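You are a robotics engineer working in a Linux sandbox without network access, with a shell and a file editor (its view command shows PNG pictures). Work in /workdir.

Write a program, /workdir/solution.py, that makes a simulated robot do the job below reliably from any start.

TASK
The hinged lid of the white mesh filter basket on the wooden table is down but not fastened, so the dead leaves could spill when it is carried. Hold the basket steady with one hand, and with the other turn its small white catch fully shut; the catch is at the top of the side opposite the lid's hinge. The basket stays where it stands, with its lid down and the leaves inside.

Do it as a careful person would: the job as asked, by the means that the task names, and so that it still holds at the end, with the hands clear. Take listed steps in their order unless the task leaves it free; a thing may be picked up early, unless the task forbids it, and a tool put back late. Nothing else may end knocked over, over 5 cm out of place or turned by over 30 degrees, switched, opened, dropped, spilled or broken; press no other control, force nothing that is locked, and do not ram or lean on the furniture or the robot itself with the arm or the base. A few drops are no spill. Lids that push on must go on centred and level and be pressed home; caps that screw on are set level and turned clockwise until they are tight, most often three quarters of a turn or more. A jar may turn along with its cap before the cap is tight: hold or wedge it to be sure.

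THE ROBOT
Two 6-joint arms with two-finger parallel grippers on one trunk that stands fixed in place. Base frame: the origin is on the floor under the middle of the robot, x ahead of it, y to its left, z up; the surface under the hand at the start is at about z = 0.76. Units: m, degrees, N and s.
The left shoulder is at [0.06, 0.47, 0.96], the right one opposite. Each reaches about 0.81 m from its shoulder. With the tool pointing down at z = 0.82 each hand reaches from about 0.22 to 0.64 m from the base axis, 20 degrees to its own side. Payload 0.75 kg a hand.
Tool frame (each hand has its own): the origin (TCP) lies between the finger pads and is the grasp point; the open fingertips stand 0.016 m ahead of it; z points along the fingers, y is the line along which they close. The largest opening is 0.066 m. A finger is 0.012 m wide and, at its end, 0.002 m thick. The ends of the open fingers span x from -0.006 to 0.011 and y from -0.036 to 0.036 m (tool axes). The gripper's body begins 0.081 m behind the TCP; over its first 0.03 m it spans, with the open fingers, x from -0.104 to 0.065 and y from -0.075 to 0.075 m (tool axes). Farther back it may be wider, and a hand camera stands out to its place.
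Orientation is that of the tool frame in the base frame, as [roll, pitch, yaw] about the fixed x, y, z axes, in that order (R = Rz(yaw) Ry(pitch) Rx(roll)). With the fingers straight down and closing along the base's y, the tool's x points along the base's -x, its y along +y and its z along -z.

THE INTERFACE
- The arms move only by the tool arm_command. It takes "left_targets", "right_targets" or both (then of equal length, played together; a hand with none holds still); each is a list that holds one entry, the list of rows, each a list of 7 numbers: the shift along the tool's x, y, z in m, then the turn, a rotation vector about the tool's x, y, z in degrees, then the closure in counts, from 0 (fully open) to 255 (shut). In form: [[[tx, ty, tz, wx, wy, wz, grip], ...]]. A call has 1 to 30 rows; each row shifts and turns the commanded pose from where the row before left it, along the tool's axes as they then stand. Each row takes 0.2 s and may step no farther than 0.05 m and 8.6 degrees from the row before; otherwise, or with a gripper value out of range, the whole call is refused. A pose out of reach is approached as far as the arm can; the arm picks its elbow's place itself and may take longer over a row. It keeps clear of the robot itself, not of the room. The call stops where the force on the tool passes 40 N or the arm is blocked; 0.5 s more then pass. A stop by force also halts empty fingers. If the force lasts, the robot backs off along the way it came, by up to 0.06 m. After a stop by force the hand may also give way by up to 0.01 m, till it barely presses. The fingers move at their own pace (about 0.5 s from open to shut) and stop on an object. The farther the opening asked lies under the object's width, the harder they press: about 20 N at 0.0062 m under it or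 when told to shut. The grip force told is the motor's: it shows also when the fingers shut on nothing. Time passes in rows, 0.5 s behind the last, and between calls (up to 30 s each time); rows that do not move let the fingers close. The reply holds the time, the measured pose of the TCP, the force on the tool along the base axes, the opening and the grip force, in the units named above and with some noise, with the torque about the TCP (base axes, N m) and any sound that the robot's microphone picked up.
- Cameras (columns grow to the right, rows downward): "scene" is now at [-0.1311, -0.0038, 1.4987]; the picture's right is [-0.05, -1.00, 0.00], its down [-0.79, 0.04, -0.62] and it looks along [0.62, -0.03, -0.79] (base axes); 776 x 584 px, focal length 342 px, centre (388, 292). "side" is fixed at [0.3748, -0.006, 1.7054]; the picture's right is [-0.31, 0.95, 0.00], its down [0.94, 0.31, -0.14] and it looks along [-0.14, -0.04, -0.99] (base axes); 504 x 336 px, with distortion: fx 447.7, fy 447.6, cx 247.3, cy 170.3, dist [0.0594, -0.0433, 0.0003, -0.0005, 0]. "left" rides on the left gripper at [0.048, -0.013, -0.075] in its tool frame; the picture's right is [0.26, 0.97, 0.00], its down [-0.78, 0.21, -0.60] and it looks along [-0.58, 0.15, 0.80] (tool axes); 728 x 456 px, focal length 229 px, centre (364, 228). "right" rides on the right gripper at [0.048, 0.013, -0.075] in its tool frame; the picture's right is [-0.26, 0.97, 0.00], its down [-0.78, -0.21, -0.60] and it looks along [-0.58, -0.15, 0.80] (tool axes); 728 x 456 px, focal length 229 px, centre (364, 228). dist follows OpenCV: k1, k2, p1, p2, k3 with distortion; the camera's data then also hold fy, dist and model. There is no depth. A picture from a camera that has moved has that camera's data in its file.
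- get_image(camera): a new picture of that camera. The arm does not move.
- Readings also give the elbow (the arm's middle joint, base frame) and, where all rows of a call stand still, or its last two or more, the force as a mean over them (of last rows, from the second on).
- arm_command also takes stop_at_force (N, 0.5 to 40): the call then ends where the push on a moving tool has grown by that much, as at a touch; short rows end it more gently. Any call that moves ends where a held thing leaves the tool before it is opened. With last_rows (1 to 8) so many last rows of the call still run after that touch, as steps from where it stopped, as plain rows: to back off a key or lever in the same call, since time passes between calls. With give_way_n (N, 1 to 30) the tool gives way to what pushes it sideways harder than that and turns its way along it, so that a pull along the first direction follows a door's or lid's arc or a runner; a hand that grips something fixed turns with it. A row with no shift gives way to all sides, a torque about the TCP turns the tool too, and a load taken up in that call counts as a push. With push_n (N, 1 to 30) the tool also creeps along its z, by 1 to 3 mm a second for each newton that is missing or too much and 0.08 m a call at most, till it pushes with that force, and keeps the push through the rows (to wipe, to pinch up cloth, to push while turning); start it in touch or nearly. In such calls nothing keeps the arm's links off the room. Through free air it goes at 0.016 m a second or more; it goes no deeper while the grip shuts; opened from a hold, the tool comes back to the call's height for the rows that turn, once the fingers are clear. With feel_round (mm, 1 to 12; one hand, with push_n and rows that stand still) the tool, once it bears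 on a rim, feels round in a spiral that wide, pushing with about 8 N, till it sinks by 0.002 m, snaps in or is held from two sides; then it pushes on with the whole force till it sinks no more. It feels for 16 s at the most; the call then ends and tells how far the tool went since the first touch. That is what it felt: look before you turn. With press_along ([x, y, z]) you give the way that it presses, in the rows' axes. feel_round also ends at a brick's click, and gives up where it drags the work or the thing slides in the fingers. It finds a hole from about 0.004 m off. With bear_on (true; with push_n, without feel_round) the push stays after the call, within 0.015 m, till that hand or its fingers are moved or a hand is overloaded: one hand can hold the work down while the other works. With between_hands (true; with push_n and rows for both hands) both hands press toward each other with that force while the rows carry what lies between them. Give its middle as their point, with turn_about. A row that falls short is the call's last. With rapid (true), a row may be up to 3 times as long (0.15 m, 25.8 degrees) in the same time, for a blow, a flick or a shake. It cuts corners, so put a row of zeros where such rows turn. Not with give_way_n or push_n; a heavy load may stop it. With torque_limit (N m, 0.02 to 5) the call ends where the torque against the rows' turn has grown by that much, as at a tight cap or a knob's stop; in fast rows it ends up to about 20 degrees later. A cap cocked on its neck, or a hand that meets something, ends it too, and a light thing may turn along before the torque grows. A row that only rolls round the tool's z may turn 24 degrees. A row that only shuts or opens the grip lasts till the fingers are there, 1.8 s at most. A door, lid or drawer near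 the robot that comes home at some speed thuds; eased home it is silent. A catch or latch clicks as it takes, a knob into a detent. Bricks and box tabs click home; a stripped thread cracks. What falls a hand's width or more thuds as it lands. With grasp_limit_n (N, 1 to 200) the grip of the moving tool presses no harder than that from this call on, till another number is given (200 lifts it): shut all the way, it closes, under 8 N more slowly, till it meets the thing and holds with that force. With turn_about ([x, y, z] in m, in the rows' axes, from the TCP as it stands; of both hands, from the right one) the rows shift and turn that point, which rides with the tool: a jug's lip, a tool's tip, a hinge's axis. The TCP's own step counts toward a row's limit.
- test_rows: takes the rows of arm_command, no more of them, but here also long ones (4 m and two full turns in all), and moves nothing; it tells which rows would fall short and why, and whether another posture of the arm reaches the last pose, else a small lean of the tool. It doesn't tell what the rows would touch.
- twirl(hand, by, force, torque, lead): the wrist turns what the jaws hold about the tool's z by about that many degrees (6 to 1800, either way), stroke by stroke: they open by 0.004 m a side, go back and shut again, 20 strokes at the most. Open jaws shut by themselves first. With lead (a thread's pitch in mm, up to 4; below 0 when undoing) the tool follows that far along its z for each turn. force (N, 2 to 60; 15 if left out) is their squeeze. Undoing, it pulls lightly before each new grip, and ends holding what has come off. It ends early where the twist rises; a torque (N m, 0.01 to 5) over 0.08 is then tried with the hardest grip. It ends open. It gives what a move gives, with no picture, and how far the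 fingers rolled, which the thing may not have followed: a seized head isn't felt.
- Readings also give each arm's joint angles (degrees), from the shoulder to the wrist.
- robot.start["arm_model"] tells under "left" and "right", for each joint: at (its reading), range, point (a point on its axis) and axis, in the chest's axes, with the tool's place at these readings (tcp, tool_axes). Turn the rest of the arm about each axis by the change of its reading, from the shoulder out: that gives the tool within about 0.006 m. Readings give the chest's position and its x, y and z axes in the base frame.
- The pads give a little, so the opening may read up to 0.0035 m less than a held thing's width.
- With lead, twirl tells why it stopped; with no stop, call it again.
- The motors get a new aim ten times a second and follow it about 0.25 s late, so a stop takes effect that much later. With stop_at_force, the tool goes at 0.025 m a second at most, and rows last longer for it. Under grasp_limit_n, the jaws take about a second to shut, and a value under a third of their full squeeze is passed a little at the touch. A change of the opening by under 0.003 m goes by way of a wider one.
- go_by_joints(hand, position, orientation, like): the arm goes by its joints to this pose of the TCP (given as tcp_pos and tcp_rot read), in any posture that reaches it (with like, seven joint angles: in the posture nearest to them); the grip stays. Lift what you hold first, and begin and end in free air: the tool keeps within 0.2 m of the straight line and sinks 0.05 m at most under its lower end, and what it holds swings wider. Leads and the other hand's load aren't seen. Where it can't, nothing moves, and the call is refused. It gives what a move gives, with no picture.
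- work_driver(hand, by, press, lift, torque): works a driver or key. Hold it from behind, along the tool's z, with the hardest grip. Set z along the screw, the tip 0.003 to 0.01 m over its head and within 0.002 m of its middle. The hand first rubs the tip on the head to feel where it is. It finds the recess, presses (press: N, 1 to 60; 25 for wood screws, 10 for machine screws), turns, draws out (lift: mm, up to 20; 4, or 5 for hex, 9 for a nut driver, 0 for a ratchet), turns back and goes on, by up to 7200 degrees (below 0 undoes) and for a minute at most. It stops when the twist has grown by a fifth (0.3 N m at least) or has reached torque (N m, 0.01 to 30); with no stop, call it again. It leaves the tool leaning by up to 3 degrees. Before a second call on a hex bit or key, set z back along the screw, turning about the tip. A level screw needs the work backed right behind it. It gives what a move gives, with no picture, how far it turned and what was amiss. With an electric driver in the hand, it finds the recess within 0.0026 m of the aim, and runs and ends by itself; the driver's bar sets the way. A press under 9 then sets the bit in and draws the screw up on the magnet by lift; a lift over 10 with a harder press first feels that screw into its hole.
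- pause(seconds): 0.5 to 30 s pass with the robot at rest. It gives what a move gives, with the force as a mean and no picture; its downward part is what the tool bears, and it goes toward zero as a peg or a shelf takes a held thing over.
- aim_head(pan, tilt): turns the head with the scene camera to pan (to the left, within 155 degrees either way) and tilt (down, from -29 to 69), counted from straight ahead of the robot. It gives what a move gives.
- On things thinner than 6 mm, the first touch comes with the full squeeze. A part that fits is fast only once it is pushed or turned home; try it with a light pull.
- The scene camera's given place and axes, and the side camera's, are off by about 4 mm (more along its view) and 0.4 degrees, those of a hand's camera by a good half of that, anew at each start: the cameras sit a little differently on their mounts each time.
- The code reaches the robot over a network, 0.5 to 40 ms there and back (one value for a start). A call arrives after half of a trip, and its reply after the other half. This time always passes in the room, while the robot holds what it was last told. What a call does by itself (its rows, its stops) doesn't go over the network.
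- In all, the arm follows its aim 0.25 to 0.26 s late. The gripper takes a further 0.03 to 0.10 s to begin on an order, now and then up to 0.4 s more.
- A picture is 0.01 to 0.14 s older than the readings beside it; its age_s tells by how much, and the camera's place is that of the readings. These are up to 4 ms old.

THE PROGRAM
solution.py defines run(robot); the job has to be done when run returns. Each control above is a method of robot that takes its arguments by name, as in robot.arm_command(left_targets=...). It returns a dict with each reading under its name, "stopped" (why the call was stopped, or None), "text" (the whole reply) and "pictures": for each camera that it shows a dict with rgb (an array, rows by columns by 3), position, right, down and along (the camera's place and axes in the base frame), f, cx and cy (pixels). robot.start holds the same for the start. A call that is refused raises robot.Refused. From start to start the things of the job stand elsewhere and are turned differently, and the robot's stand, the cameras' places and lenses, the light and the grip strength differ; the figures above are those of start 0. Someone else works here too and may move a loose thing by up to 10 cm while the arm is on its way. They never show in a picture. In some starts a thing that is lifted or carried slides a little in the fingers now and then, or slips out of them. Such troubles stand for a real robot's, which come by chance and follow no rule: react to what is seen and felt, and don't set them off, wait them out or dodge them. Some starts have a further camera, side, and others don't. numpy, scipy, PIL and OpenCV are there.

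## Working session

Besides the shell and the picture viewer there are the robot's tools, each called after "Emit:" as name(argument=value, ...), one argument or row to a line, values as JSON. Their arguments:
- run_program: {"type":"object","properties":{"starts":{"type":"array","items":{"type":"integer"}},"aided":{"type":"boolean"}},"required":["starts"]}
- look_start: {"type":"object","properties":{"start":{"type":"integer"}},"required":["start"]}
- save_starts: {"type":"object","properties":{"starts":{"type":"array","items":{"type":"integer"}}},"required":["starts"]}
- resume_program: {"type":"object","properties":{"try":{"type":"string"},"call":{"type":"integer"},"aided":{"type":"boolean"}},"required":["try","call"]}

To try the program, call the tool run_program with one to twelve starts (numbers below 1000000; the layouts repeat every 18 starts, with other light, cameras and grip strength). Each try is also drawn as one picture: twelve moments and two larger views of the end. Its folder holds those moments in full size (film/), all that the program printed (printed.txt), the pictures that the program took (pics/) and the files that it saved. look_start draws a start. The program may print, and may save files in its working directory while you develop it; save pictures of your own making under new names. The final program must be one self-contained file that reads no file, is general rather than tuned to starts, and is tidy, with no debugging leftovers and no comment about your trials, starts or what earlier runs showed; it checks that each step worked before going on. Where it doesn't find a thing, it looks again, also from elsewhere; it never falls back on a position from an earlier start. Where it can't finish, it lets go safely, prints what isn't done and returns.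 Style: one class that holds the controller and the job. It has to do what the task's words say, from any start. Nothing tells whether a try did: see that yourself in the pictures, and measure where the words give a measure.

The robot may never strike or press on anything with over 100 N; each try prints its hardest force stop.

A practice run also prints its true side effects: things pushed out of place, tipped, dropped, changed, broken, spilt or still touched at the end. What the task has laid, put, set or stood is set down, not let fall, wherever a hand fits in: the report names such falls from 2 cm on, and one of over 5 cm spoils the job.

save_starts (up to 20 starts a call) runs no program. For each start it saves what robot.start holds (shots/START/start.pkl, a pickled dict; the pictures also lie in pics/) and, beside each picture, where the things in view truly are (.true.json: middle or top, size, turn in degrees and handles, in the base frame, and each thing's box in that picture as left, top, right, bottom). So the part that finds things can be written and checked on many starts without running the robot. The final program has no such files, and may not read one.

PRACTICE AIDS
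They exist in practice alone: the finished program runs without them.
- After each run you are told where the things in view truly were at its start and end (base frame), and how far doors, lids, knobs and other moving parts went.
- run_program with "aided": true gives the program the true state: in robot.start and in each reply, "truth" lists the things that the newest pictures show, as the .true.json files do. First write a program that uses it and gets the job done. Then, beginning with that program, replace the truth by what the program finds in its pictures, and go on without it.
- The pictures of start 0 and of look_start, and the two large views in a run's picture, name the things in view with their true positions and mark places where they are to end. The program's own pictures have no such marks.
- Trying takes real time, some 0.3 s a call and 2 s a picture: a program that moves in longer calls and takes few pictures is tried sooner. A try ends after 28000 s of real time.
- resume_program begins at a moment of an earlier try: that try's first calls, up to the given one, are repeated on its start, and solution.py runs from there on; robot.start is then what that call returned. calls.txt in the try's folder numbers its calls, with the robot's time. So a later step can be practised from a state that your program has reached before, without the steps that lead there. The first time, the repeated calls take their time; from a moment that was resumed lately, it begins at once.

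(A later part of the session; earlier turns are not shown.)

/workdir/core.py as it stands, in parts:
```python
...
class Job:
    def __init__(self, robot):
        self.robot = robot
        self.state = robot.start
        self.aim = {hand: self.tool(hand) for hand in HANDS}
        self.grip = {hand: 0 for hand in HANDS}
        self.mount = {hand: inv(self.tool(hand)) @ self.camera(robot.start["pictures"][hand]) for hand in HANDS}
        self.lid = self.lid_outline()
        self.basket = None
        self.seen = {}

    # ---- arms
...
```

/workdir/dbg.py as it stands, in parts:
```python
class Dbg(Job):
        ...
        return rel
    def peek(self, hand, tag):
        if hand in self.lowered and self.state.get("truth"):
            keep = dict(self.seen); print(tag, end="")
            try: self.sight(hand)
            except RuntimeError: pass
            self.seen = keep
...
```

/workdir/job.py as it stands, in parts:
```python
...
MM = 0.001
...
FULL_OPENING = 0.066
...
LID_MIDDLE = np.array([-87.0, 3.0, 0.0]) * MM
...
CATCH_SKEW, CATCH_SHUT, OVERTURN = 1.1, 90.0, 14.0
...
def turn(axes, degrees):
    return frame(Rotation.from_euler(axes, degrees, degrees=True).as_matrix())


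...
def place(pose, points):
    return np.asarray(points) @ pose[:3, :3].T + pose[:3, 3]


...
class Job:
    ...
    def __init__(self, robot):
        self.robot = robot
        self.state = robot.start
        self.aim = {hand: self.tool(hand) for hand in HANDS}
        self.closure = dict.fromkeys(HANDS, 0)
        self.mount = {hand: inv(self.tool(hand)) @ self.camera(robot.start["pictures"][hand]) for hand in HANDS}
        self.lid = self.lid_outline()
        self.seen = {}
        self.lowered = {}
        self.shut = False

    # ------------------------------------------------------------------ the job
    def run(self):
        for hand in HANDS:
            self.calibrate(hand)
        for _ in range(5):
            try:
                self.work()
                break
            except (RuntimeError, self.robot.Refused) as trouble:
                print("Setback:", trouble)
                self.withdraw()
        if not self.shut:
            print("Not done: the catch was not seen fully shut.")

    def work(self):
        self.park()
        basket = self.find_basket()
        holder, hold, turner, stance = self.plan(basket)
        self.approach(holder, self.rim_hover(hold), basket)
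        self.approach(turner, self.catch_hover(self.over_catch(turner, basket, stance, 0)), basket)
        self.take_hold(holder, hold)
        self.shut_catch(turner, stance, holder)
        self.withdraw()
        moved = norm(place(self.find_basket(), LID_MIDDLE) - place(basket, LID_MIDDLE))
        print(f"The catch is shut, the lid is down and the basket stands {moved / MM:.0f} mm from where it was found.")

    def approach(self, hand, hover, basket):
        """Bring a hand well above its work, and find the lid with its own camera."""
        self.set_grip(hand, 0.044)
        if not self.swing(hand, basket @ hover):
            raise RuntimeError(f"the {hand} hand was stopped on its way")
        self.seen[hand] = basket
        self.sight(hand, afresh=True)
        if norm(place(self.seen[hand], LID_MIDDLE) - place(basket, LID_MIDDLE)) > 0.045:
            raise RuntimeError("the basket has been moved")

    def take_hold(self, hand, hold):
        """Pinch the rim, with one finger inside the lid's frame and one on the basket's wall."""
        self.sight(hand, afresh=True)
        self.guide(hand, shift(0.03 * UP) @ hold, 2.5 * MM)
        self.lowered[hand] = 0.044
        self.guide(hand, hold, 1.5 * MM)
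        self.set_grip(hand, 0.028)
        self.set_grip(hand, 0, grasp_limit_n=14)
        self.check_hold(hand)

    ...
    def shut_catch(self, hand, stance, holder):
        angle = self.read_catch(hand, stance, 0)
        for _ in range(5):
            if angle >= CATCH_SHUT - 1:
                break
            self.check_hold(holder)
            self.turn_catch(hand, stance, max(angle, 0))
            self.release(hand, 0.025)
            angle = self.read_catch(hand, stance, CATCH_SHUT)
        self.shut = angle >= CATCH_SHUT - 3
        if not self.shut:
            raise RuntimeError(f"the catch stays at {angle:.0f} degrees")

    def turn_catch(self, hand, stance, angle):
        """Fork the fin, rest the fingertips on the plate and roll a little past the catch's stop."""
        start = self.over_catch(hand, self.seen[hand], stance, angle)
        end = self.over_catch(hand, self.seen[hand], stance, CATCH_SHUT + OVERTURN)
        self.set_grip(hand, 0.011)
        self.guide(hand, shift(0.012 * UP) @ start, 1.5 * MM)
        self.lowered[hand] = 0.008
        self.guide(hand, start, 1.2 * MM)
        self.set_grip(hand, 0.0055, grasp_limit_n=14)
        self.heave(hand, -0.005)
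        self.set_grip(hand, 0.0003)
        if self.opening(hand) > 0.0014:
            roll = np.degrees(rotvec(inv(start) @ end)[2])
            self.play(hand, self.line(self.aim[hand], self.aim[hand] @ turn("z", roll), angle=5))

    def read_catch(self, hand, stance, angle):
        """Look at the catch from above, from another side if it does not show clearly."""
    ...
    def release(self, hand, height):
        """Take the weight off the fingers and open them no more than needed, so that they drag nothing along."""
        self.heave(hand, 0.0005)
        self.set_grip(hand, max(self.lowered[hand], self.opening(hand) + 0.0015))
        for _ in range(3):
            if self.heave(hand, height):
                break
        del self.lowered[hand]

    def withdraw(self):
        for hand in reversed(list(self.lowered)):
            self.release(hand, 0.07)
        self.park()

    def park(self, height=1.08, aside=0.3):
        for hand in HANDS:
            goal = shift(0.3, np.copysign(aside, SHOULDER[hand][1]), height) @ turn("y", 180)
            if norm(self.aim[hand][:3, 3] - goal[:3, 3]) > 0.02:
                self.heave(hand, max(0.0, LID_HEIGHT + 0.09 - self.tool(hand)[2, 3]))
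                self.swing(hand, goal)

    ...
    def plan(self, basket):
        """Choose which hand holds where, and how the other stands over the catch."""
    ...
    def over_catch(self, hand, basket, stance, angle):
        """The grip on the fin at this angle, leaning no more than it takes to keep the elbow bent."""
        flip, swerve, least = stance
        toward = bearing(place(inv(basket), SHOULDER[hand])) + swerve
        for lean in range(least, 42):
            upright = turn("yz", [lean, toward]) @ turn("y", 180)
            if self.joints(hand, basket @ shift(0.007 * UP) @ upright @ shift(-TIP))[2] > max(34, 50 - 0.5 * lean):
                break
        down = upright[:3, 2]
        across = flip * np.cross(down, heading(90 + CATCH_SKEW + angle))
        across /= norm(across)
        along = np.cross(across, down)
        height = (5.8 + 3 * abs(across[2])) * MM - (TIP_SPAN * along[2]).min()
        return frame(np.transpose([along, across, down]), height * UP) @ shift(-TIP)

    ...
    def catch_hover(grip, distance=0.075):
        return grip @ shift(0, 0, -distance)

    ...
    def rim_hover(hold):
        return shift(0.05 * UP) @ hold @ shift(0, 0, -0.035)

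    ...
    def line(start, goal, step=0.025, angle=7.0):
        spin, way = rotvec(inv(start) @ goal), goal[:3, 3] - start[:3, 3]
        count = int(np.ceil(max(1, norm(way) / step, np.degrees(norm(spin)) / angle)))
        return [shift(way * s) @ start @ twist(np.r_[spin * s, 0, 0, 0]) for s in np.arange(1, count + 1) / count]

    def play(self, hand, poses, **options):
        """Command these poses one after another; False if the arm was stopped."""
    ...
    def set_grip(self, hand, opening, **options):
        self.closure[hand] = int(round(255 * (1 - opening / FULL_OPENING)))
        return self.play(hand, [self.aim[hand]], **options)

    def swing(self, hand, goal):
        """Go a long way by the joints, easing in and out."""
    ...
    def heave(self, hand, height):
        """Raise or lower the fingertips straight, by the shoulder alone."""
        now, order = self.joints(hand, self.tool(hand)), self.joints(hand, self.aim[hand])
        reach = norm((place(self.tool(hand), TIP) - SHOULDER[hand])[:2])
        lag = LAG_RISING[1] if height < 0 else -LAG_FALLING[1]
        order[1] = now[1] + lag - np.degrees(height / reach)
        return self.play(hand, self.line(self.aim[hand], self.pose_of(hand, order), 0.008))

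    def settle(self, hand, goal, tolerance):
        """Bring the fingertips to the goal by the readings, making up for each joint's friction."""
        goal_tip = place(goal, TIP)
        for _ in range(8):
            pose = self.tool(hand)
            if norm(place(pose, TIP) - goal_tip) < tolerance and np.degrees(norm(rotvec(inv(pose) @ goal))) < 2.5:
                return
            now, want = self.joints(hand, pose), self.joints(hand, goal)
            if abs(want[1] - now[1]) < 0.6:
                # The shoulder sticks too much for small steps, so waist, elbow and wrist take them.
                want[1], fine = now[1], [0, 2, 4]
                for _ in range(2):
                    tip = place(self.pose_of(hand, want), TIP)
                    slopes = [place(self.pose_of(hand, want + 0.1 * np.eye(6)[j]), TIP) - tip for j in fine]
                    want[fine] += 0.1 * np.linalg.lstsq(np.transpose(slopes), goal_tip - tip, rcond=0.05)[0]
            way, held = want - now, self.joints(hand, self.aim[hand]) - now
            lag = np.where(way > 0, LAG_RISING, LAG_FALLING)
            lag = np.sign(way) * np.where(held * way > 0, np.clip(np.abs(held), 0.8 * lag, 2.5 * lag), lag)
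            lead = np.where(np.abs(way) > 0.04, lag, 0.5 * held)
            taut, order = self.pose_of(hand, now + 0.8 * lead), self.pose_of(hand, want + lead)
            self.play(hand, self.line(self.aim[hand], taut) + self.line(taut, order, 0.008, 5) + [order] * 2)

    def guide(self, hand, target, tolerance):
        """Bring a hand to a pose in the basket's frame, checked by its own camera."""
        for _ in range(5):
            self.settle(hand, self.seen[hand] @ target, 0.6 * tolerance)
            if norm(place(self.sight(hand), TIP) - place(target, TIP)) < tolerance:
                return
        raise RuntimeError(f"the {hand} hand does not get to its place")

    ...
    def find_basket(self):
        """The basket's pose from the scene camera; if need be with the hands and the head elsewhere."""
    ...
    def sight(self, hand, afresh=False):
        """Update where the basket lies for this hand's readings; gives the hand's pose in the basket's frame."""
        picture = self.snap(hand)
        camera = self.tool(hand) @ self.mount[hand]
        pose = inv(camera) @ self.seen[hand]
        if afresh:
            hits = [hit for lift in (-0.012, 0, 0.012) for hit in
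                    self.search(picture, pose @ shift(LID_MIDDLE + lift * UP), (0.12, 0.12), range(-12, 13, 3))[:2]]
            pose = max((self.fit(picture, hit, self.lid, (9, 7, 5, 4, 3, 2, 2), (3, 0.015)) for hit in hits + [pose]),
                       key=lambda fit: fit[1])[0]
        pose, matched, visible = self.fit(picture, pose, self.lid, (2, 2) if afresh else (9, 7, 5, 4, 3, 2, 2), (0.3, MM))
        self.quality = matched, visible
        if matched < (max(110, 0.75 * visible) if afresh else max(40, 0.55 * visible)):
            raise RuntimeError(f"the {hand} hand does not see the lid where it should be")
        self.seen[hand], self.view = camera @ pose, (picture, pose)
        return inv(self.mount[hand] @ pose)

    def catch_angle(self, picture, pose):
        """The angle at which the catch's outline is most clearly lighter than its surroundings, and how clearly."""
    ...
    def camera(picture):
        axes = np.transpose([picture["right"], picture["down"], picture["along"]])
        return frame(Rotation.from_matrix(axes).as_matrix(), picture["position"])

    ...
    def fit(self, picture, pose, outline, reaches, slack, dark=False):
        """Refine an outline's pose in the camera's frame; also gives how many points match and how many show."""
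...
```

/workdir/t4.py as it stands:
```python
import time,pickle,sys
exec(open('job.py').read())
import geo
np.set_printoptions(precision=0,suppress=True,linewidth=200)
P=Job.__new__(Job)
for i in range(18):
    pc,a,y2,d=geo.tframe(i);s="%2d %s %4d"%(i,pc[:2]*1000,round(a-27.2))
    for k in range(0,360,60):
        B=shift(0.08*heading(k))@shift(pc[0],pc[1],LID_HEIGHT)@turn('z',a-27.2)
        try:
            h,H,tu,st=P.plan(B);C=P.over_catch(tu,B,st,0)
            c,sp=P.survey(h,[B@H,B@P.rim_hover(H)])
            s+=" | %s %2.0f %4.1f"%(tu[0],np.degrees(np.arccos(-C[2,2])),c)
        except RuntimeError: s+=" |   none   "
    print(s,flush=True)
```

```bash
cd /workdir && python - <<'EOF'
s = open('job.py').read()
def rep(a, b):
    global s
    assert s.count(a) == 1, a
    s = s.replace(a, b)
rep('''        for _ in range(5):
            try:
                self.work()
                break
            except (RuntimeError, self.robot.Refused) as trouble:
                print("Setback:", trouble)
                self.withdraw()
        if not self.shut:
            print("Not done: the catch was not seen fully shut.")

    def work(self):
        self.park()
        basket = self.find_basket()
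        holder, hold, turner, stance = self.plan(basket)
        self.approach(holder, self.rim_hover(hold), basket)
        self.approach(turner, self.catch_hover(self.over_catch(turner, basket, stance, 0)), basket)
        self.take_hold(holder, hold)
        self.shut_catch(turner, stance, holder)
        self.withdraw()
        moved = norm(place(self.find_basket(), LID_MIDDLE) - place(basket, LID_MIDDLE))
        print(f"The catch is shut, the lid is down and the basket stands {moved / MM:.0f} mm from where it was found.")

    def approach(self, hand, hover, basket):
        """Bring a hand well above its work, and find the lid with its own camera."""
        self.set_grip(hand, 0.044)
        if not self.swing(hand, basket @ hover):
            raise RuntimeError(f"the {hand} hand was stopped on its way")
        self.seen[hand] = basket
        self.sight(hand, afresh=True)
        if norm(place(self.seen[hand], LID_MIDDLE) - place(basket, LID_MIDDLE)) > 0.045:
            raise RuntimeError("the basket has been moved")
''', '''        for _ in range(6):
            done = self.attempt(self.work)
            self.attempt(self.withdraw)
            if done:
                self.attempt(self.report)
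                return
        print("Not done: the catch was not seen fully shut.")

    def attempt(self, step):
        try:
            step()
        except (RuntimeError, self.robot.Refused) as trouble:
            print("Setback:", trouble)
            return False
        return True

    def work(self):
        self.park()
        self.basket = self.find_basket()
        holder, hold, turner, stance = self.plan(self.basket)
        self.approach(holder, self.rim_hover(hold))
        self.approach(turner, self.catch_hover(self.over_catch(turner, self.basket, stance, 0)))
        self.take_hold(holder, hold)
        self.shut_catch(turner, stance, holder)

    def report(self):
        print(f"The catch is shut and the basket stands {self.moved(self.find_basket()) / MM:.0f} mm from where it was found.")

    def moved(self, basket):
        return norm(place(basket, LID_MIDDLE) - place(self.basket, LID_MIDDLE))

    def approach(self, hand, hover):
        """Bring a hand well above its work, and find the lid with its own camera."""
        self.set_grip(hand, 0.044)
        if not self.swing(hand, self.basket @ hover):
            raise RuntimeError(f"the {hand} hand was stopped on its way")
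        self.seen[hand] = self.basket
        self.sight(hand, afresh=True)
''')
rep('''        self.shut = False
''', '')
rep('''        self.seen = {}
''', '''        self.basket = None
        self.seen = {}
''')
rep('''        self.guide(hand, hold, 1.5 * MM)
        self.set_grip(hand, 0.028)
''', '''        self.guide(hand, hold, 1.5 * MM)
        self.set_grip(hand, 0.028)
        self.heave(hand, -0.001)
''')
rep('''        self.shut = angle >= CATCH_SHUT - 3
        if not self.shut:
''', '''        if angle < CATCH_SHUT - 3:
''')
rep('''            self.play(hand, self.line(self.aim[hand], self.aim[hand] @ turn("z", roll), angle=5))
''', '''            self.play(hand, self.line(self.aim[hand], self.aim[hand] @ turn("z", roll), angle=5))
        self.heave(hand, 0.0005)
''')
rep('''        """Take the weight off the fingers and open them no more than needed, so that they drag nothing along."""
        self.heave(hand, 0.0005)
''', '''        """Open the fingers no more than needed, so that they drag nothing along, and lift them straight."""
''')
rep('''        """Fork the fin, rest the fingertips on the plate and roll a little past the catch's stop."""''',
    '''        """Fork the fin, rest the fingertips on the plate, roll a little past the catch's stop and ease off."""''')
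rep('''for lean in range(least, 42):''', '''for lean in range(least, 52):''')
rep('''self.closure[hand] = int(round(255 * (1 - opening / FULL_OPENING)))''', '''self.closure[hand] = max(0, round(255 * (1 - opening / FULL_OPENING)))''')
rep('''            self.play(hand, self.line(self.aim[hand], taut) + self.line(taut, order, 0.008, 5) + [order] * 2)
''', '''            if not self.play(hand, self.line(self.aim[hand], taut) + self.line(taut, order, 0.008, 5) + [order] * 2):
                return
''')
rep('''        self.seen[hand], self.view = camera @ pose, (picture, pose)
''', '''        self.seen[hand], self.view = camera @ pose, (picture, pose)
        if self.moved(self.seen[hand]) > 0.045:
            raise RuntimeError("the basket has been moved")
''')
open('job.py','w').write(s)
EOF
sed -n 78,200p job.py; python t4.py | grep -n "none\| 4[0-9] "
```

```text
def twist(six):
    return frame(Rotation.from_rotvec(six[:3]).as_matrix(), six[3:])


def rotvec(pose):
    return Rotation.from_matrix(pose[:3, :3]).as_rotvec()


def place(pose, points):
    return np.asarray(points) @ pose[:3, :3].T + pose[:3, 3]


def heading(degrees):
    return np.array([np.cos(np.radians(degrees)), np.sin(np.radians(degrees)), 0.0])


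def bearing(vector):
    return np.degrees(np.arctan2(vector[1], vector[0]))


class Job:
    """The controller of both arms and the job that they do."""

    def __init__(self, robot):
        self.robot = robot
        self.state = robot.start
        self.aim = {hand: self.tool(hand) for hand in HANDS}
        self.closure = dict.fromkeys(HANDS, 0)
        self.mount = {hand: inv(self.tool(hand)) @ self.camera(robot.start["pictures"][hand]) for hand in HANDS}
        self.lid = self.lid_outline()
        self.basket = None
        self.seen = {}
        self.lowered = {}

    # ------------------------------------------------------------------ the job

    def run(self):
        for hand in HANDS:
            self.calibrate(hand)
        for _ in range(6):
            done = self.attempt(self.work)
            self.attempt(self.withdraw)
            if done:
                self.attempt(self.report)
                return
        print("Not done: the catch was not seen fully shut.")

    def attempt(self, step):
        try:
            step()
        except (RuntimeError, self.robot.Refused) as trouble:
            print("Setback:", trouble)
            return False
        return True

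    def work(self):
        self.park()
        self.basket = self.find_basket()
        holder, hold, turner, stance = self.plan(self.basket)
        self.approach(holder, self.rim_hover(hold))
        self.approach(turner, self.catch_hover(self.over_catch(turner, self.basket, stance, 0)))
        self.take_hold(holder, hold)
        self.shut_catch(turner, stance, holder)

    def report(self):
        print(f"The catch is shut and the basket stands {self.moved(self.find_basket()) / MM:.0f} mm from where it was found.")

    def moved(self, basket):
        return norm(place(basket, LID_MIDDLE) - place(self.basket, LID_MIDDLE))

    def approach(self, hand, hover):
        """Bring a hand well above its work, and find the lid with its own camera."""
        self.set_grip(hand, 0.044)
        if not self.swing(hand, self.basket @ hover):
            raise RuntimeError(f"the {hand} hand was stopped on its way")
        self.seen[hand] = self.basket
        self.sight(hand, afresh=True)

    def take_hold(self, hand, hold):
        """Pinch the rim, with one finger inside the lid's frame and one on the basket's wall."""
        self.sight(hand, afresh=True)
        self.guide(hand, shift(0.03 * UP) @ hold, 2.5 * MM)
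        self.lowered[hand] = 0.044
        self.guide(hand, hold, 1.5 * MM)
        self.set_grip(hand, 0.028)
        self.heave(hand, -0.001)
        self.set_grip(hand, 0, grasp_limit_n=14)
        self.check_hold(hand)

    def check_hold(self, hand):
        if not 0.011 < self.opening(hand) < 0.023 or self.state[hand + "_finger_force"] < 4:
            raise RuntimeError("the fingers are not on the basket's rim")

    def shut_catch(self, hand, stance, holder):
        angle = self.read_catch(hand, stance, 0)
        for _ in range(5):
            if angle >= CATCH_SHUT - 1:
                break
            self.check_hold(holder)
            self.turn_catch(hand, stance, max(angle, 0))
            self.release(hand, 0.025)
            angle = self.read_catch(hand, stance, CATCH_SHUT)
        if angle < CATCH_SHUT - 3:
            raise RuntimeError(f"the catch stays at {angle:.0f} degrees")

    def turn_catch(self, hand, stance, angle):
        """Fork the fin, rest the fingertips on the plate, roll a little past the catch's stop and ease off."""
        start = self.over_catch(hand, self.seen[hand], stance, angle)
        end = self.over_catch(hand, self.seen[hand], stance, CATCH_SHUT + OVERTURN)
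        self.set_grip(hand, 0.011)
        self.guide(hand, shift(0.012 * UP) @ start, 1.5 * MM)
        self.lowered[hand] = 0.008
        self.guide(hand, start, 1.2 * MM)
        self.set_grip(hand, 0.0055, grasp_limit_n=14)
        self.heave(hand, -0.005)
        self.set_grip(hand, 0.0003)
        if self.opening(hand) > 0.0014:
            roll = np.degrees(rotvec(inv(start) @ end)[2])
            self.play(hand, self.line(self.aim[hand], self.aim[hand] @ turn("z", roll), angle=5))
        self.heave(hand, 0.0005)

    def read_catch(self, hand, stance, angle):
3: 2 [498. -32.]   43 | r 33  0.0 | l 26  0.9 | l 14  0.0 | r 11  0.1 | r 10  0.0 | r 17  0.1
9: 8 [534. -24.]  -54 | r 49  0.0 |   none    | l 20  0.2 | r 16  0.0 | r 13  0.0 | r 24  0.2
14:13 [474. -57.]   89 | l 46  1.5 | l 26  0.2 | l 16  0.0 | l 24  0.0 | l 41  0.0 |   none   
16:15 [558. -46.]  -29 | r 45 18.9 | l 45  0.0 | l 27  0.0 | r 17  0.2 | r 13  0.0 | r 28  2.1
17:16 [571. -73.]  -72 | r 43  1.3 | r 46  3.3 | r 33  0.0 | r 15  0.0 | r 11  0.0 | r 25  0.1
```

```bash
cd /workdir && sed -i '/self.quality = matched, visible/d' job.py && cat >> /tmp/x.txt <<'EOF'
EOF
python - <<'EOF'
s = open('/workdir/dbg.py').read()
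s = s.replace("    def peek(self", "    def fit(self, *a, **k):\n        r = super().fit(*a, **k); self.quality = r[1:]; return r\n    def peek(self")
open('/workdir/dbg.py','w').write(s)
EOF
cp job.py solution.py; python -c "import solution"; awk 'length > 130' solution.py
```

```text
(no output)
```

Emit:
run_program(
  starts=[101,202,303,404,505,606,707,808],
)

```text
start 101: the program ran to its end; ended at 90 s after 63 calls; force stops 0; side effects: none; picture: runs/017_start101/film.png
truly, at the start (base frame, m): filter basket middle [0.439, -0.068, 0.839], turned -176.0 degrees; filter basket catch middle [0.356, -0.084, 0.921], turned to 0.0 degrees (shut 90.0, open 0.0); filter basket lid middle [0.441, -0.07, 0.91], turned to -0.0 degrees (shut 0.0, open 120.0); dead leaf middle [0.393, -0.004, 0.771], turned 169.0 degrees; dead leaf middle [0.396, -0.038, 0.771], turned -163.0 degrees; dead leaf middle [0.461, -0.001, 0.771], turned -155.0 degrees; dead leaf middle [0.461, -0.036, 0.771], turned 175.0 degrees; dead leaf middle [0.415, -0.125, 0.771], turned 134.0 degrees; dead leaf middle [0.476, -0.1, 0.771], turned -136.0 degrees; cleaner hood middle [0.66, -0.395, 0.998], turned to 80.0 degrees (shut 0.0, open 100.0); right hood latch middle [0.7, -0.286, 1.106], turned to 0.0 degrees (shut 90.0, open 0.0); rear right guide roller middle [0.587, -0.217, 0.788], turned to -0.0 degrees (shut 0.0, open 360.0); rear right wheel middle [0.672, -0.216, 0.835], turned to -0.0 degrees (shut 0.0, open 360.0); pump grille middle [0.762, -0.396, 0.916], turned 90.0 degrees
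truly, at the end (base frame, m): filter basket middle [0.44, -0.067, 0.839], turned -175.0 degrees; filter basket catch middle [0.359, -0.079, 0.921], turned to 90.0 degrees (shut 90.0, open 0.0); filter basket lid middle [0.441, -0.069, 0.91], turned to -0.0 degrees (shut 0.0, open 120.0); dead leaf middle [0.416, -0.124, 0.771], turned 135.0 degrees; cleaner hood middle [0.66, -0.395, 0.998], turned to 80.0 degrees (shut 0.0, open 100.0); right hood latch middle [0.7, -0.286, 1.106], turned to 0.0 degrees (shut 90.0, open 0.0); dead leaf middle [0.477, -0.099, 0.771], turned -135.0 degrees; dead leaf middle [0.396, -0.037, 0.771], turned -163.0 degrees; rear right guide roller middle [0.587, -0.217, 0.788], turned to -0.0 degrees (shut 0.0, open 360.0); large o-ring middle [0.36, 0.58, 0.762], turned 90.0 degrees; dead leaf middle [0.462, -0.035, 0.771], turned 175.0 degrees; dead leaf middle [0.394, -0.003, 0.771], turned 170.0 degrees
truly, parts that move: filter basket catch turns from 90 (shut) to 0 (open) degrees: 0 at the start, 0 to 90 on the way, 90 at the end; filter basket lid turns from 0 (shut) to 120 (open) degrees: -0 at the start, -0 to -0 on the way, -0 at the end; cleaner hood turns from 0 (shut) to 100 (open) degrees: 80 at the start, 80 to 80 on the way, 80 at the end; right hood latch turns from 90 (shut) to 0 (open) degrees: 0 at the start, 0 to 0 on the way, 0 at the end; rear right guide roller turns from 0 (shut) to 360 (open) degrees: -0 at the start, -0 to -0 on the way, -0 at the end; rear right wheel turns from 0 (shut) to 360 (open) degrees: -0 at the start, -0 to -0 on the way, -0 at the end; front right wheel turns from 0 (shut) to 360 (open) degrees: -0 at the start, -0 to -0 on the way, -0 at the end
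The catch is shut and the basket stands 2 mm from where it was found.

start 202: the program ran to its end; ended at 92 s after 61 calls; force stops 0; side effects: none; picture: runs/017_start202/film.png
truly, at the start (base frame, m): filter basket middle [0.491, -0.04, 0.839], turned 150.0 degrees; filter basket catch middle [0.414, -0.005, 0.921], turned to 0.0 degrees (shut 90.0, open 0.0); filter basket lid middle [0.491, -0.042, 0.91], turned to -0.0 degrees (shut 0.0, open 120.0); dead leaf middle [0.439, -0.073, 0.771], turned 100.0 degrees; dead leaf middle [0.503, -0.087, 0.771], turned -170.0 degrees; dead leaf middle [0.473, 0.009, 0.771], turned 162.0 degrees; dead leaf middle [0.527, -0.026, 0.771], turned 140.0 degrees; rear right guide roller middle [0.587, -0.367, 0.788], turned to -0.0 degrees (shut 0.0, open 360.0); dead leaf middle [0.49, 0.039, 0.771], turned 135.0 degrees; dead leaf middle [0.547, 0.003, 0.771], turned 170.0 degrees; rear right wheel middle [0.672, -0.366, 0.835], turned to -0.0 degrees (shut 0.0, open 360.0); right hood latch middle [0.7, -0.436, 1.106], turned to 0.0 degrees (shut 90.0, open 0.0)
truly, at the end (base frame, m): filter basket middle [0.49, -0.042, 0.839], turned 150.0 degrees; filter basket catch middle [0.417, -0.005, 0.921], turned to 90.0 degrees (shut 90.0, open 0.0); spray bottle trigger middle [0.403, 0.586, 0.985], turned to -0.0 degrees (shut 0.0, open 20.0); large o-ring middle [0.36, 0.43, 0.762], turned 90.0 degrees; filter basket lid middle [0.49, -0.044, 0.91], turned to -0.0 degrees (shut 0.0, open 120.0); small o-ring middle [0.42, 0.51, 0.762], turned 90.0 degrees; spray bottle middle [0.39, 0.62, 0.895], turned 110.0 degrees; dead leaf middle [0.438, -0.075, 0.771], turned 100.0 degrees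; control box middle [0.59, 0.45, 0.843], turned 90.0 degrees; rear right guide roller middle [0.587, -0.367, 0.788], turned to -0.0 degrees (shut 0.0, open 360.0); dead leaf middle [0.503, -0.089, 0.771], turned -170.0 degrees; right hood latch middle [0.7, -0.436, 1.106], turned to 0.0 degrees (shut 90.0, open 0.0); power switch middle [0.649, 0.372, 0.841], turned to -14.0 degrees (shut -14.0, open 14.0); cleaner hood middle [0.66, -0.545, 0.998], turned to 80.0 degrees (shut 0.0, open 100.0); dead leaf middle [0.49, 0.037, 0.771], turned 135.0 degrees; rear right wheel middle [0.672, -0.366, 0.835], turned to -0.0 degrees (shut 0.0, open 360.0)
truly, parts that move: filter basket catch turns from 90 (shut) to 0 (open) degrees: 0 at the start, 0 to 90 on the way, 90 at the end; filter basket lid turns from 0 (shut) to 120 (open) degrees: -0 at the start, -0 to -0 on the way, -0 at the end; rear right guide roller turns from 0 (shut) to 360 (open) degrees: -0 at the start, -0 to -0 on the way, -0 at the end; rear right wheel turns from 0 (shut) to 360 (open) degrees: -0 at the start, -0 to -0 on the way, -0 at the end; right hood latch turns from 90 (shut) to 0 (open) degrees: 0 at the start, 0 to 0 on the way, 0 at the end; power switch turns from -14 (shut) to 14 (open) degrees: -14 at the start, -14 to -14 on the way, -14 at the end; cleaner hood turns from 0 (shut) to 100 (open) degrees: 80 at the start, 80 to 80 on the way, 80 at the end; spray bottle trigger turns from 0 (shut) to 20 (open) degrees: -0 at the start, -0 to -0 on the way, -0 at the end
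The catch is shut and the basket stands 2 mm from where it was found.

start 303: the program ran to its end; ended at 106 s after 69 calls; force stops 0; side effects: none; picture: runs/017_start303/film.png
truly, at the start (base frame, m): filter basket middle [0.484, -0.004, 0.839], turned -33.0 degrees; filter basket catch middle [0.56, -0.043, 0.921], turned to 0.0 degrees (shut 90.0, open 0.0); filter basket lid middle [0.484, -0.002, 0.91], turned to -0.0 degrees (shut 0.0, open 120.0); dead leaf middle [0.426, -0.044, 0.771], turned -13.0 degrees; dead leaf middle [0.482, -0.083, 0.771], turned -48.0 degrees; dead leaf middle [0.447, -0.016, 0.771], turned -43.0 degrees; dead leaf middle [0.5, -0.054, 0.771], turned -21.0 degrees; dead leaf middle [0.475, 0.044, 0.771], turned 7.0 degrees; dead leaf middle [0.538, 0.026, 0.771], turned -83.0 degrees; rear right guide roller middle [0.587, -0.217, 0.788], turned to -0.0 degrees (shut 0.0, open 360.0); rear right wheel middle [0.672, -0.216, 0.835], turned to -0.0 degrees (shut 0.0, open 360.0); right hood latch middle [0.7, -0.286, 1.106], turned to 0.0 degrees (shut 90.0, open 0.0); cleaner hood middle [0.66, -0.395, 0.998], turned to 80.0 degrees (shut 0.0, open 100.0)
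truly, at the end (base frame, m): filter basket middle [0.486, -0.005, 0.839], turned -32.0 degrees; filter basket catch middle [0.557, -0.044, 0.921], turned to 88.3 degrees (shut 90.0, open 0.0); cleaner hood middle [0.66, -0.395, 0.998], turned to 80.0 degrees (shut 0.0, open 100.0); filter basket lid middle [0.486, -0.002, 0.91], turned to -0.0 degrees (shut 0.0, open 120.0); right hood latch middle [0.7, -0.286, 1.106], turned to 0.0 degrees (shut 90.0, open 0.0); rear right guide roller middle [0.587, -0.217, 0.788], turned to -0.0 degrees (shut 0.0, open 360.0); dead leaf middle [0.484, -0.083, 0.771], turned -48.0 degrees; dead leaf middle [0.428, -0.045, 0.771], turned -12.0 degrees; large o-ring middle [0.36, 0.58, 0.762], turned 90.0 degrees; dead leaf middle [0.475, 0.043, 0.771], turned 8.0 degrees; dead leaf middle [0.502, -0.054, 0.771], turned -20.0 degrees; dead leaf middle [0.449, -0.017, 0.771], turned -42.0 degrees; rear right wheel middle [0.672, -0.216, 0.835], turned to -0.0 degrees (shut 0.0, open 360.0)
truly, parts that move: filter basket catch turns from 90 (shut) to 0 (open) degrees: 0 at the start, 0 to 90 on the way, 88.3 at the end; filter basket lid turns from 0 (shut) to 120 (open) degrees: -0 at the start, -0 to -0 on the way, -0 at the end; rear right guide roller turns from 0 (shut) to 360 (open) degrees: -0 at the start, -0 to -0 on the way, -0 at the end; rear right wheel turns from 0 (shut) to 360 (open) degrees: -0 at the start, -0 to -0 on the way, -0 at the end; right hood latch turns from 90 (shut) to 0 (open) degrees: 0 at the start, 0 to 0 on the way, 0 at the end; cleaner hood turns from 0 (shut) to 100 (open) degrees: 80 at the start, 80 to 80 on the way, 80 at the end; front right wheel turns from 0 (shut) to 360 (open) degrees: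 -0 at the start, -0 to -0 on the way, -0 at the end; right intake flap turns from 0 (shut) to 70 (open) degrees: -0 at the start, -0 to -0 on the way, -0 at the end
The catch is shut and the basket stands 2 mm from where it was found.

start 404: the program ran to its end; ended at 84 s after 49 calls; force stops 0; side effects: none; picture: runs/017_start404/film.png
truly, at the start (base frame, m): filter basket middle [0.485, 0.045, 0.839], turned -58.0 degrees; filter basket catch middle [0.537, -0.022, 0.921], turned to 0.0 degrees (shut 90.0, open 0.0); filter basket lid middle [0.486, 0.047, 0.91], turned to -0.0 degrees (shut 0.0, open 120.0); dead leaf middle [0.449, -0.025, 0.771], turned -73.0 degrees; dead leaf middle [0.415, 0.034, 0.771], turned -38.0 degrees; dead leaf middle [0.478, -0.007, 0.771], turned -46.0 degrees; dead leaf middle [0.447, 0.05, 0.771], turned -68.0 degrees; dead leaf middle [0.497, 0.093, 0.771], turned -18.0 degrees; dead leaf middle [0.547, 0.05, 0.771], turned -108.0 degrees; rear right guide roller middle [0.587, -0.317, 0.788], turned to -0.0 degrees (shut 0.0, open 360.0); rear right wheel middle [0.672, -0.316, 0.835], turned to -0.0 degrees (shut 0.0, open 360.0); right hood latch middle [0.7, -0.386, 1.106], turned to 0.0 degrees (shut 90.0, open 0.0)
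truly, at the end (base frame, m): filter basket middle [0.486, 0.047, 0.839], turned -57.0 degrees; filter basket catch middle [0.535, -0.018, 0.921], turned to 90.0 degrees (shut 90.0, open 0.0); filter basket lid middle [0.487, 0.049, 0.91], turned to -0.0 degrees (shut 0.0, open 120.0); spray bottle trigger middle [0.403, 0.636, 0.985], turned to -0.0 degrees (shut 0.0, open 20.0); large o-ring middle [0.36, 0.48, 0.762], turned 90.0 degrees; right hood latch middle [0.7, -0.386, 1.106], turned to 0.0 degrees (shut 90.0, open 0.0); rear right guide roller middle [0.587, -0.317, 0.788], turned to -0.0 degrees (shut 0.0, open 360.0); cleaner hood middle [0.66, -0.495, 0.998], turned to 80.0 degrees (shut 0.0, open 100.0); dead leaf middle [0.497, 0.095, 0.771], turned -17.0 degrees; dead leaf middle [0.448, 0.051, 0.771], turned -67.0 degrees; dead leaf middle [0.417, 0.034, 0.771], turned -37.0 degrees; small o-ring middle [0.42, 0.56, 0.762], turned 90.0 degrees; control box middle [0.59, 0.5, 0.843], turned 90.0 degrees; power switch middle [0.649, 0.422, 0.841], turned to -14.0 degrees (shut -14.0, open 14.0); rear right wheel middle [0.672, -0.316, 0.835], turned to -0.0 degrees (shut 0.0, open 360.0); spray bottle middle [0.39, 0.67, 0.895], turned 110.0 degrees
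truly, parts that move: filter basket catch turns from 90 (shut) to 0 (open) degrees: 0 at the start, 0 to 90 on the way, 90 at the end; filter basket lid turns from 0 (shut) to 120 (open) degrees: -0 at the start, -0 to -0 on the way, -0 at the end; rear right guide roller turns from 0 (shut) to 360 (open) degrees: -0 at the start, -0 to -0 on the way, -0 at the end; rear right wheel turns from 0 (shut) to 360 (open) degrees: -0 at the start, -0 to -0 on the way, -0 at the end; right hood latch turns from 90 (shut) to 0 (open) degrees: 0 at the start, 0 to 0 on the way, 0 at the end; spray bottle trigger turns from 0 (shut) to 20 (open) degrees: -0 at the start, -0 to -0 on the way, -0 at the end; power switch turns from -14 (shut) to 14 (open) degrees: -14 at the start, -14 to -14 on the way, -14 at the end; cleaner hood turns from 0 (shut) to 100 (open) degrees: 80 at the start, 80 to 80 on the way, 80 at the end
The catch is shut and the basket stands 3 mm from where it was found.

start 505: the program ran to its end; ended at 118 s after 78 calls; force stops 0; side effects: none; picture: runs/017_start505/film.png
truly, at the start (base frame, m): filter basket middle [0.382, 0.118, 0.839], turned -55.0 degrees; filter basket catch middle [0.438, 0.054, 0.921], turned to 0.0 degrees (shut 90.0, open 0.0); filter basket lid middle [0.383, 0.12, 0.91], turned to -0.0 degrees (shut 0.0, open 120.0); dead leaf middle [0.39, 0.166, 0.771], turned -15.0 degrees; dead leaf middle [0.351, 0.045, 0.771], turned -70.0 degrees; dead leaf middle [0.343, 0.12, 0.771], turned -65.0 degrees; dead leaf middle [0.443, 0.126, 0.771], turned -105.0 degrees; dead leaf middle [0.378, 0.065, 0.771], turned -43.0 degrees; dead leaf middle [0.313, 0.102, 0.771], turned -35.0 degrees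; large o-ring middle [0.36, 0.48, 0.762], turned 90.0 degrees; spray bottle trigger middle [0.403, 0.636, 0.985], turned to -0.0 degrees (shut 0.0, open 20.0); power switch middle [0.649, 0.422, 0.841], turned to -14.0 degrees (shut -14.0, open 14.0); control box middle [0.59, 0.5, 0.843], turned 90.0 degrees; small o-ring middle [0.42, 0.56, 0.762], turned 90.0 degrees; test dial middle [0.656, 0.498, 0.843], turned to 0.0 degrees (shut -50.0, open 50.0); spray bottle middle [0.39, 0.67, 0.895], turned 110.0 degrees
truly, at the end (base frame, m): filter basket middle [0.382, 0.117, 0.839], turned -55.0 degrees; filter basket catch middle [0.433, 0.053, 0.921], turned to 90.0 degrees (shut 90.0, open 0.0); filter basket lid middle [0.383, 0.119, 0.91], turned to -0.0 degrees (shut 0.0, open 120.0); dead leaf middle [0.39, 0.165, 0.771], turned -15.0 degrees; spray bottle trigger middle [0.403, 0.636, 0.985], turned to -0.0 degrees (shut 0.0, open 20.0); large o-ring middle [0.36, 0.48, 0.762], turned 90.0 degrees; dead leaf middle [0.313, 0.102, 0.771], turned -35.0 degrees; dead leaf middle [0.443, 0.125, 0.771], turned -105.0 degrees; dead leaf middle [0.378, 0.065, 0.771], turned -43.0 degrees; rear right guide roller middle [0.587, -0.317, 0.788], turned to -0.0 degrees (shut 0.0, open 360.0); dead leaf middle [0.351, 0.045, 0.771], turned -70.0 degrees; right hood latch middle [0.7, -0.386, 1.106], turned to 0.0 degrees (shut 90.0, open 0.0); cleaner hood middle [0.66, -0.495, 0.998], turned to 80.0 degrees (shut 0.0, open 100.0); small o-ring middle [0.42, 0.56, 0.762], turned 90.0 degrees; control box middle [0.59, 0.5, 0.843], turned 90.0 degrees; power switch middle [0.649, 0.422, 0.841], turned to -14.0 degrees (shut -14.0, open 14.0)
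truly, parts that move: filter basket catch turns from 90 (shut) to 0 (open) degrees: 0 at the start, 0 to 90 on the way, 90 at the end; filter basket lid turns from 0 (shut) to 120 (open) degrees: -0 at the start, -0 to -0 on the way, -0 at the end; spray bottle trigger turns from 0 (shut) to 20 (open) degrees: -0 at the start, -0 to -0 on the way, -0 at the end; power switch turns from -14 (shut) to 14 (open) degrees: -14 at the start, -14 to -14 on the way, -14 at the end; test dial turns from -50 (shut) to 50 (open) degrees: 0 at the start, 0 to 0 on the way, 0 at the end; rear right guide roller turns from 0 (shut) to 360 (open) degrees: -0 at the start, -0 to -0 on the way, -0 at the end; right hood latch turns from 90 (shut) to 0 (open) degrees: 0 at the start, 0 to 0 on the way, 0 at the end; cleaner hood turns from 0 (shut) to 100 (open) degrees: 80 at the start, 80 to 80 on the way, 80 at the end
The catch is shut and the basket stands 1 mm from where it was found.

start 606: the program ran to its end; ended at 90 s after 63 calls; force stops 0; side effects: none; picture: runs/017_start606/film.png
truly, at the start (base frame, m): filter basket middle [0.47, -0.04, 0.839], turned -135.0 degrees; filter basket catch middle [0.417, -0.106, 0.921], turned to 0.0 degrees (shut 90.0, open 0.0); filter basket lid middle [0.472, -0.041, 0.91], turned to -0.0 degrees (shut 0.0, open 120.0); dead leaf middle [0.394, -0.022, 0.771], turned -150.0 degrees; dead leaf middle [0.443, 0.025, 0.771], turned -115.0 degrees; dead leaf middle [0.418, -0.046, 0.771], turned -123.0 degrees; dead leaf middle [0.466, -0.002, 0.771], turned -145.0 degrees; dead leaf middle [0.519, -0.04, 0.771], turned -95.0 degrees; dead leaf middle [0.489, -0.099, 0.771], turned 175.0 degrees
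truly, at the end (base frame, m): filter basket middle [0.472, -0.042, 0.839], turned -135.0 degrees; filter basket catch middle [0.417, -0.103, 0.921], turned to 90.0 degrees (shut 90.0, open 0.0); filter basket lid middle [0.474, -0.043, 0.91], turned to -0.0 degrees (shut 0.0, open 120.0); large o-ring middle [0.41, 0.43, 0.762], turned 90.0 degrees; dead leaf middle [0.49, -0.101, 0.771], turned 175.0 degrees; dead leaf middle [0.419, -0.047, 0.771], turned -123.0 degrees; small o-ring middle [0.47, 0.51, 0.762], turned 90.0 degrees; spray bottle middle [0.44, 0.62, 0.895], turned 110.0 degrees; dead leaf middle [0.395, -0.023, 0.771], turned -150.0 degrees; dead leaf middle [0.445, 0.024, 0.771], turned -115.0 degrees; control box middle [0.64, 0.45, 0.843], turned 90.0 degrees; rear right guide roller middle [0.637, -0.367, 0.788], turned to -0.0 degrees (shut 0.0, open 360.0)
truly, parts that move: filter basket catch turns from 90 (shut) to 0 (open) degrees: 0 at the start, 0 to 90 on the way, 90 at the end; filter basket lid turns from 0 (shut) to 120 (open) degrees: -0 at the start, -0 to -0 on the way, -0 at the end; rear right guide roller turns from 0 (shut) to 360 (open) degrees: -0 at the start, -0 to -0 on the way, -0 at the end; power switch turns from -14 (shut) to 14 (open) degrees: -14 at the start, -14 to -14 on the way, -14 at the end; rear right wheel turns from 0 (shut) to 360 (open) degrees: -0 at the start, -0 to -0 on the way, -0 at the end
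The catch is shut and the basket stands 3 mm from where it was found.

start 707: the program ran to its end; ended at 73 s after 49 calls; force stops 0; side effects: none; picture: runs/017_start707/film.png
truly, at the start (base frame, m): filter basket middle [0.403, -0.012, 0.839], turned -136.0 degrees; filter basket catch middle [0.348, -0.077, 0.921], turned to 0.0 degrees (shut 90.0, open 0.0); filter basket lid middle [0.405, -0.013, 0.91], turned to -0.0 degrees (shut 0.0, open 120.0); dead leaf middle [0.378, 0.054, 0.771], turned -116.0 degrees; dead leaf middle [0.4, 0.027, 0.771], turned -146.0 degrees; dead leaf middle [0.351, -0.016, 0.771], turned -124.0 degrees; dead leaf middle [0.452, -0.013, 0.771], turned -96.0 degrees; dead leaf middle [0.42, -0.072, 0.771], turned 174.0 degrees; right hood latch middle [0.7, -0.386, 1.106], turned to 0.0 degrees (shut 90.0, open 0.0)
truly, at the end (base frame, m): filter basket middle [0.4, -0.011, 0.839], turned -137.0 degrees; filter basket catch middle [0.344, -0.07, 0.921], turned to 90.0 degrees (shut 90.0, open 0.0); filter basket lid middle [0.402, -0.012, 0.91], turned to -0.0 degrees (shut 0.0, open 120.0); large o-ring middle [0.36, 0.48, 0.762], turned 90.0 degrees; dead leaf middle [0.376, 0.055, 0.771], turned -117.0 degrees; dead leaf middle [0.416, -0.071, 0.771], turned 173.0 degrees; rear right guide roller middle [0.587, -0.317, 0.788], turned to -0.0 degrees (shut 0.0, open 360.0); right hood latch middle [0.7, -0.386, 1.106], turned to 0.0 degrees (shut 90.0, open 0.0); cleaner hood middle [0.66, -0.495, 0.998], turned to 80.0 degrees (shut 0.0, open 100.0); dead leaf middle [0.397, 0.028, 0.771], turned -147.0 degrees; dead leaf middle [0.347, -0.014, 0.771], turned -125.0 degrees; small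 o-ring middle [0.42, 0.56, 0.762], turned 90.0 degrees; control box middle [0.59, 0.5, 0.843], turned 90.0 degrees; rear right wheel middle [0.672, -0.315, 0.835], turned to -0.0 degrees (shut 0.0, open 360.0); power switch middle [0.649, 0.422, 0.841], turned to -14.0 degrees (shut -14.0, open 14.0); dead leaf middle [0.449, -0.013, 0.771], turned -97.0 degrees
truly, parts that move: filter basket catch turns from 90 (shut) to 0 (open) degrees: 0 at the start, 0 to 90 on the way, 90 at the end; filter basket lid turns from 0 (shut) to 120 (open) degrees: -0 at the start, -0 to -0 on the way, -0 at the end; right hood latch turns from 90 (shut) to 0 (open) degrees: 0 at the start, 0 to 0 on the way, 0 at the end; power switch turns from -14 (shut) to 14 (open) degrees: -14 at the start, -14 to -14 on the way, -14 at the end; rear right guide roller turns from 0 (shut) to 360 (open) degrees: -0 at the start, -0 to -0 on the way, -0 at the end; cleaner hood turns from 0 (shut) to 100 (open) degrees: 80 at the start, 80 to 80 on the way, 80 at the end; rear right wheel turns from 0 (shut) to 360 (open) degrees: -0 at the start, -0 to -0 on the way, -0 at the end
The catch is shut and the basket stands 4 mm from where it was found.

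start 808: the program ran to its end; ended at 183 s after 132 calls; force stops 0; side effects: none; picture: runs/017_start808/film.png
truly, at the start (base frame, m): filter basket middle [0.546, 0.008, 0.839], turned -76.0 degrees; filter basket catch middle [0.574, -0.072, 0.921], turned to 0.0 degrees (shut 90.0, open 0.0); filter basket lid middle [0.547, 0.01, 0.91], turned to -0.0 degrees (shut 0.0, open 120.0); dead leaf middle [0.476, 0.019, 0.771], turned -56.0 degrees; dead leaf middle [0.49, -0.047, 0.771], turned -91.0 degrees; dead leaf middle [0.511, 0.024, 0.771], turned -86.0 degrees; dead leaf middle [0.523, -0.039, 0.771], turned -64.0 degrees; dead leaf middle [0.572, 0.049, 0.771], turned -36.0 degrees
truly, at the end (base frame, m): filter basket middle [0.546, 0.004, 0.839], turned -77.0 degrees; filter basket catch middle [0.57, -0.074, 0.921], turned to 90.0 degrees (shut 90.0, open 0.0); cleaner hood middle [0.66, -0.395, 0.998], turned to 80.0 degrees (shut 0.0, open 100.0); right hood latch middle [0.7, -0.286, 1.106], turned to 0.0 degrees (shut 90.0, open 0.0); rear right guide roller middle [0.587, -0.217, 0.788], turned to -0.0 degrees (shut 0.0, open 360.0); filter basket lid middle [0.548, 0.005, 0.91], turned to -0.0 degrees (shut 0.0, open 120.0); large o-ring middle [0.36, 0.58, 0.762], turned 90.0 degrees; dead leaf middle [0.49, -0.051, 0.771], turned -91.0 degrees; left hood latch middle [0.7, -0.506, 1.106], turned to 0.0 degrees (shut 90.0, open 0.0); rear right wheel middle [0.672, -0.216, 0.835], turned to -0.0 degrees (shut 0.0, open 360.0)
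truly, parts that move: filter basket catch turns from 90 (shut) to 0 (open) degrees: 0 at the start, 0 to 90 on the way, 90 at the end; filter basket lid turns from 0 (shut) to 120 (open) degrees: -0 at the start, -0 to -0 on the way, -0 at the end; cleaner hood turns from 0 (shut) to 100 (open) degrees: 80 at the start, 80 to 80 on the way, 80 at the end; right hood latch turns from 90 (shut) to 0 (open) degrees: 0 at the start, 0 to 0 on the way, 0 at the end; rear right guide roller turns from 0 (shut) to 360 (open) degrees: -0 at the start, -0 to -0 on the way, -0 at the end; left hood latch turns from 90 (shut) to 0 (open) degrees: 0 at the start, 0 to 0 on the way, 0 at the end; rear right wheel turns from 0 (shut) to 360 (open) degrees: -0 at the start, -0 to -0 on the way, -0 at the end; front right wheel turns from 0 (shut) to 360 (open) degrees: -0 at the start, -0 to -0 on the way, -0 at the end
The catch is shut and the basket stands 4 mm from where it was found.
```

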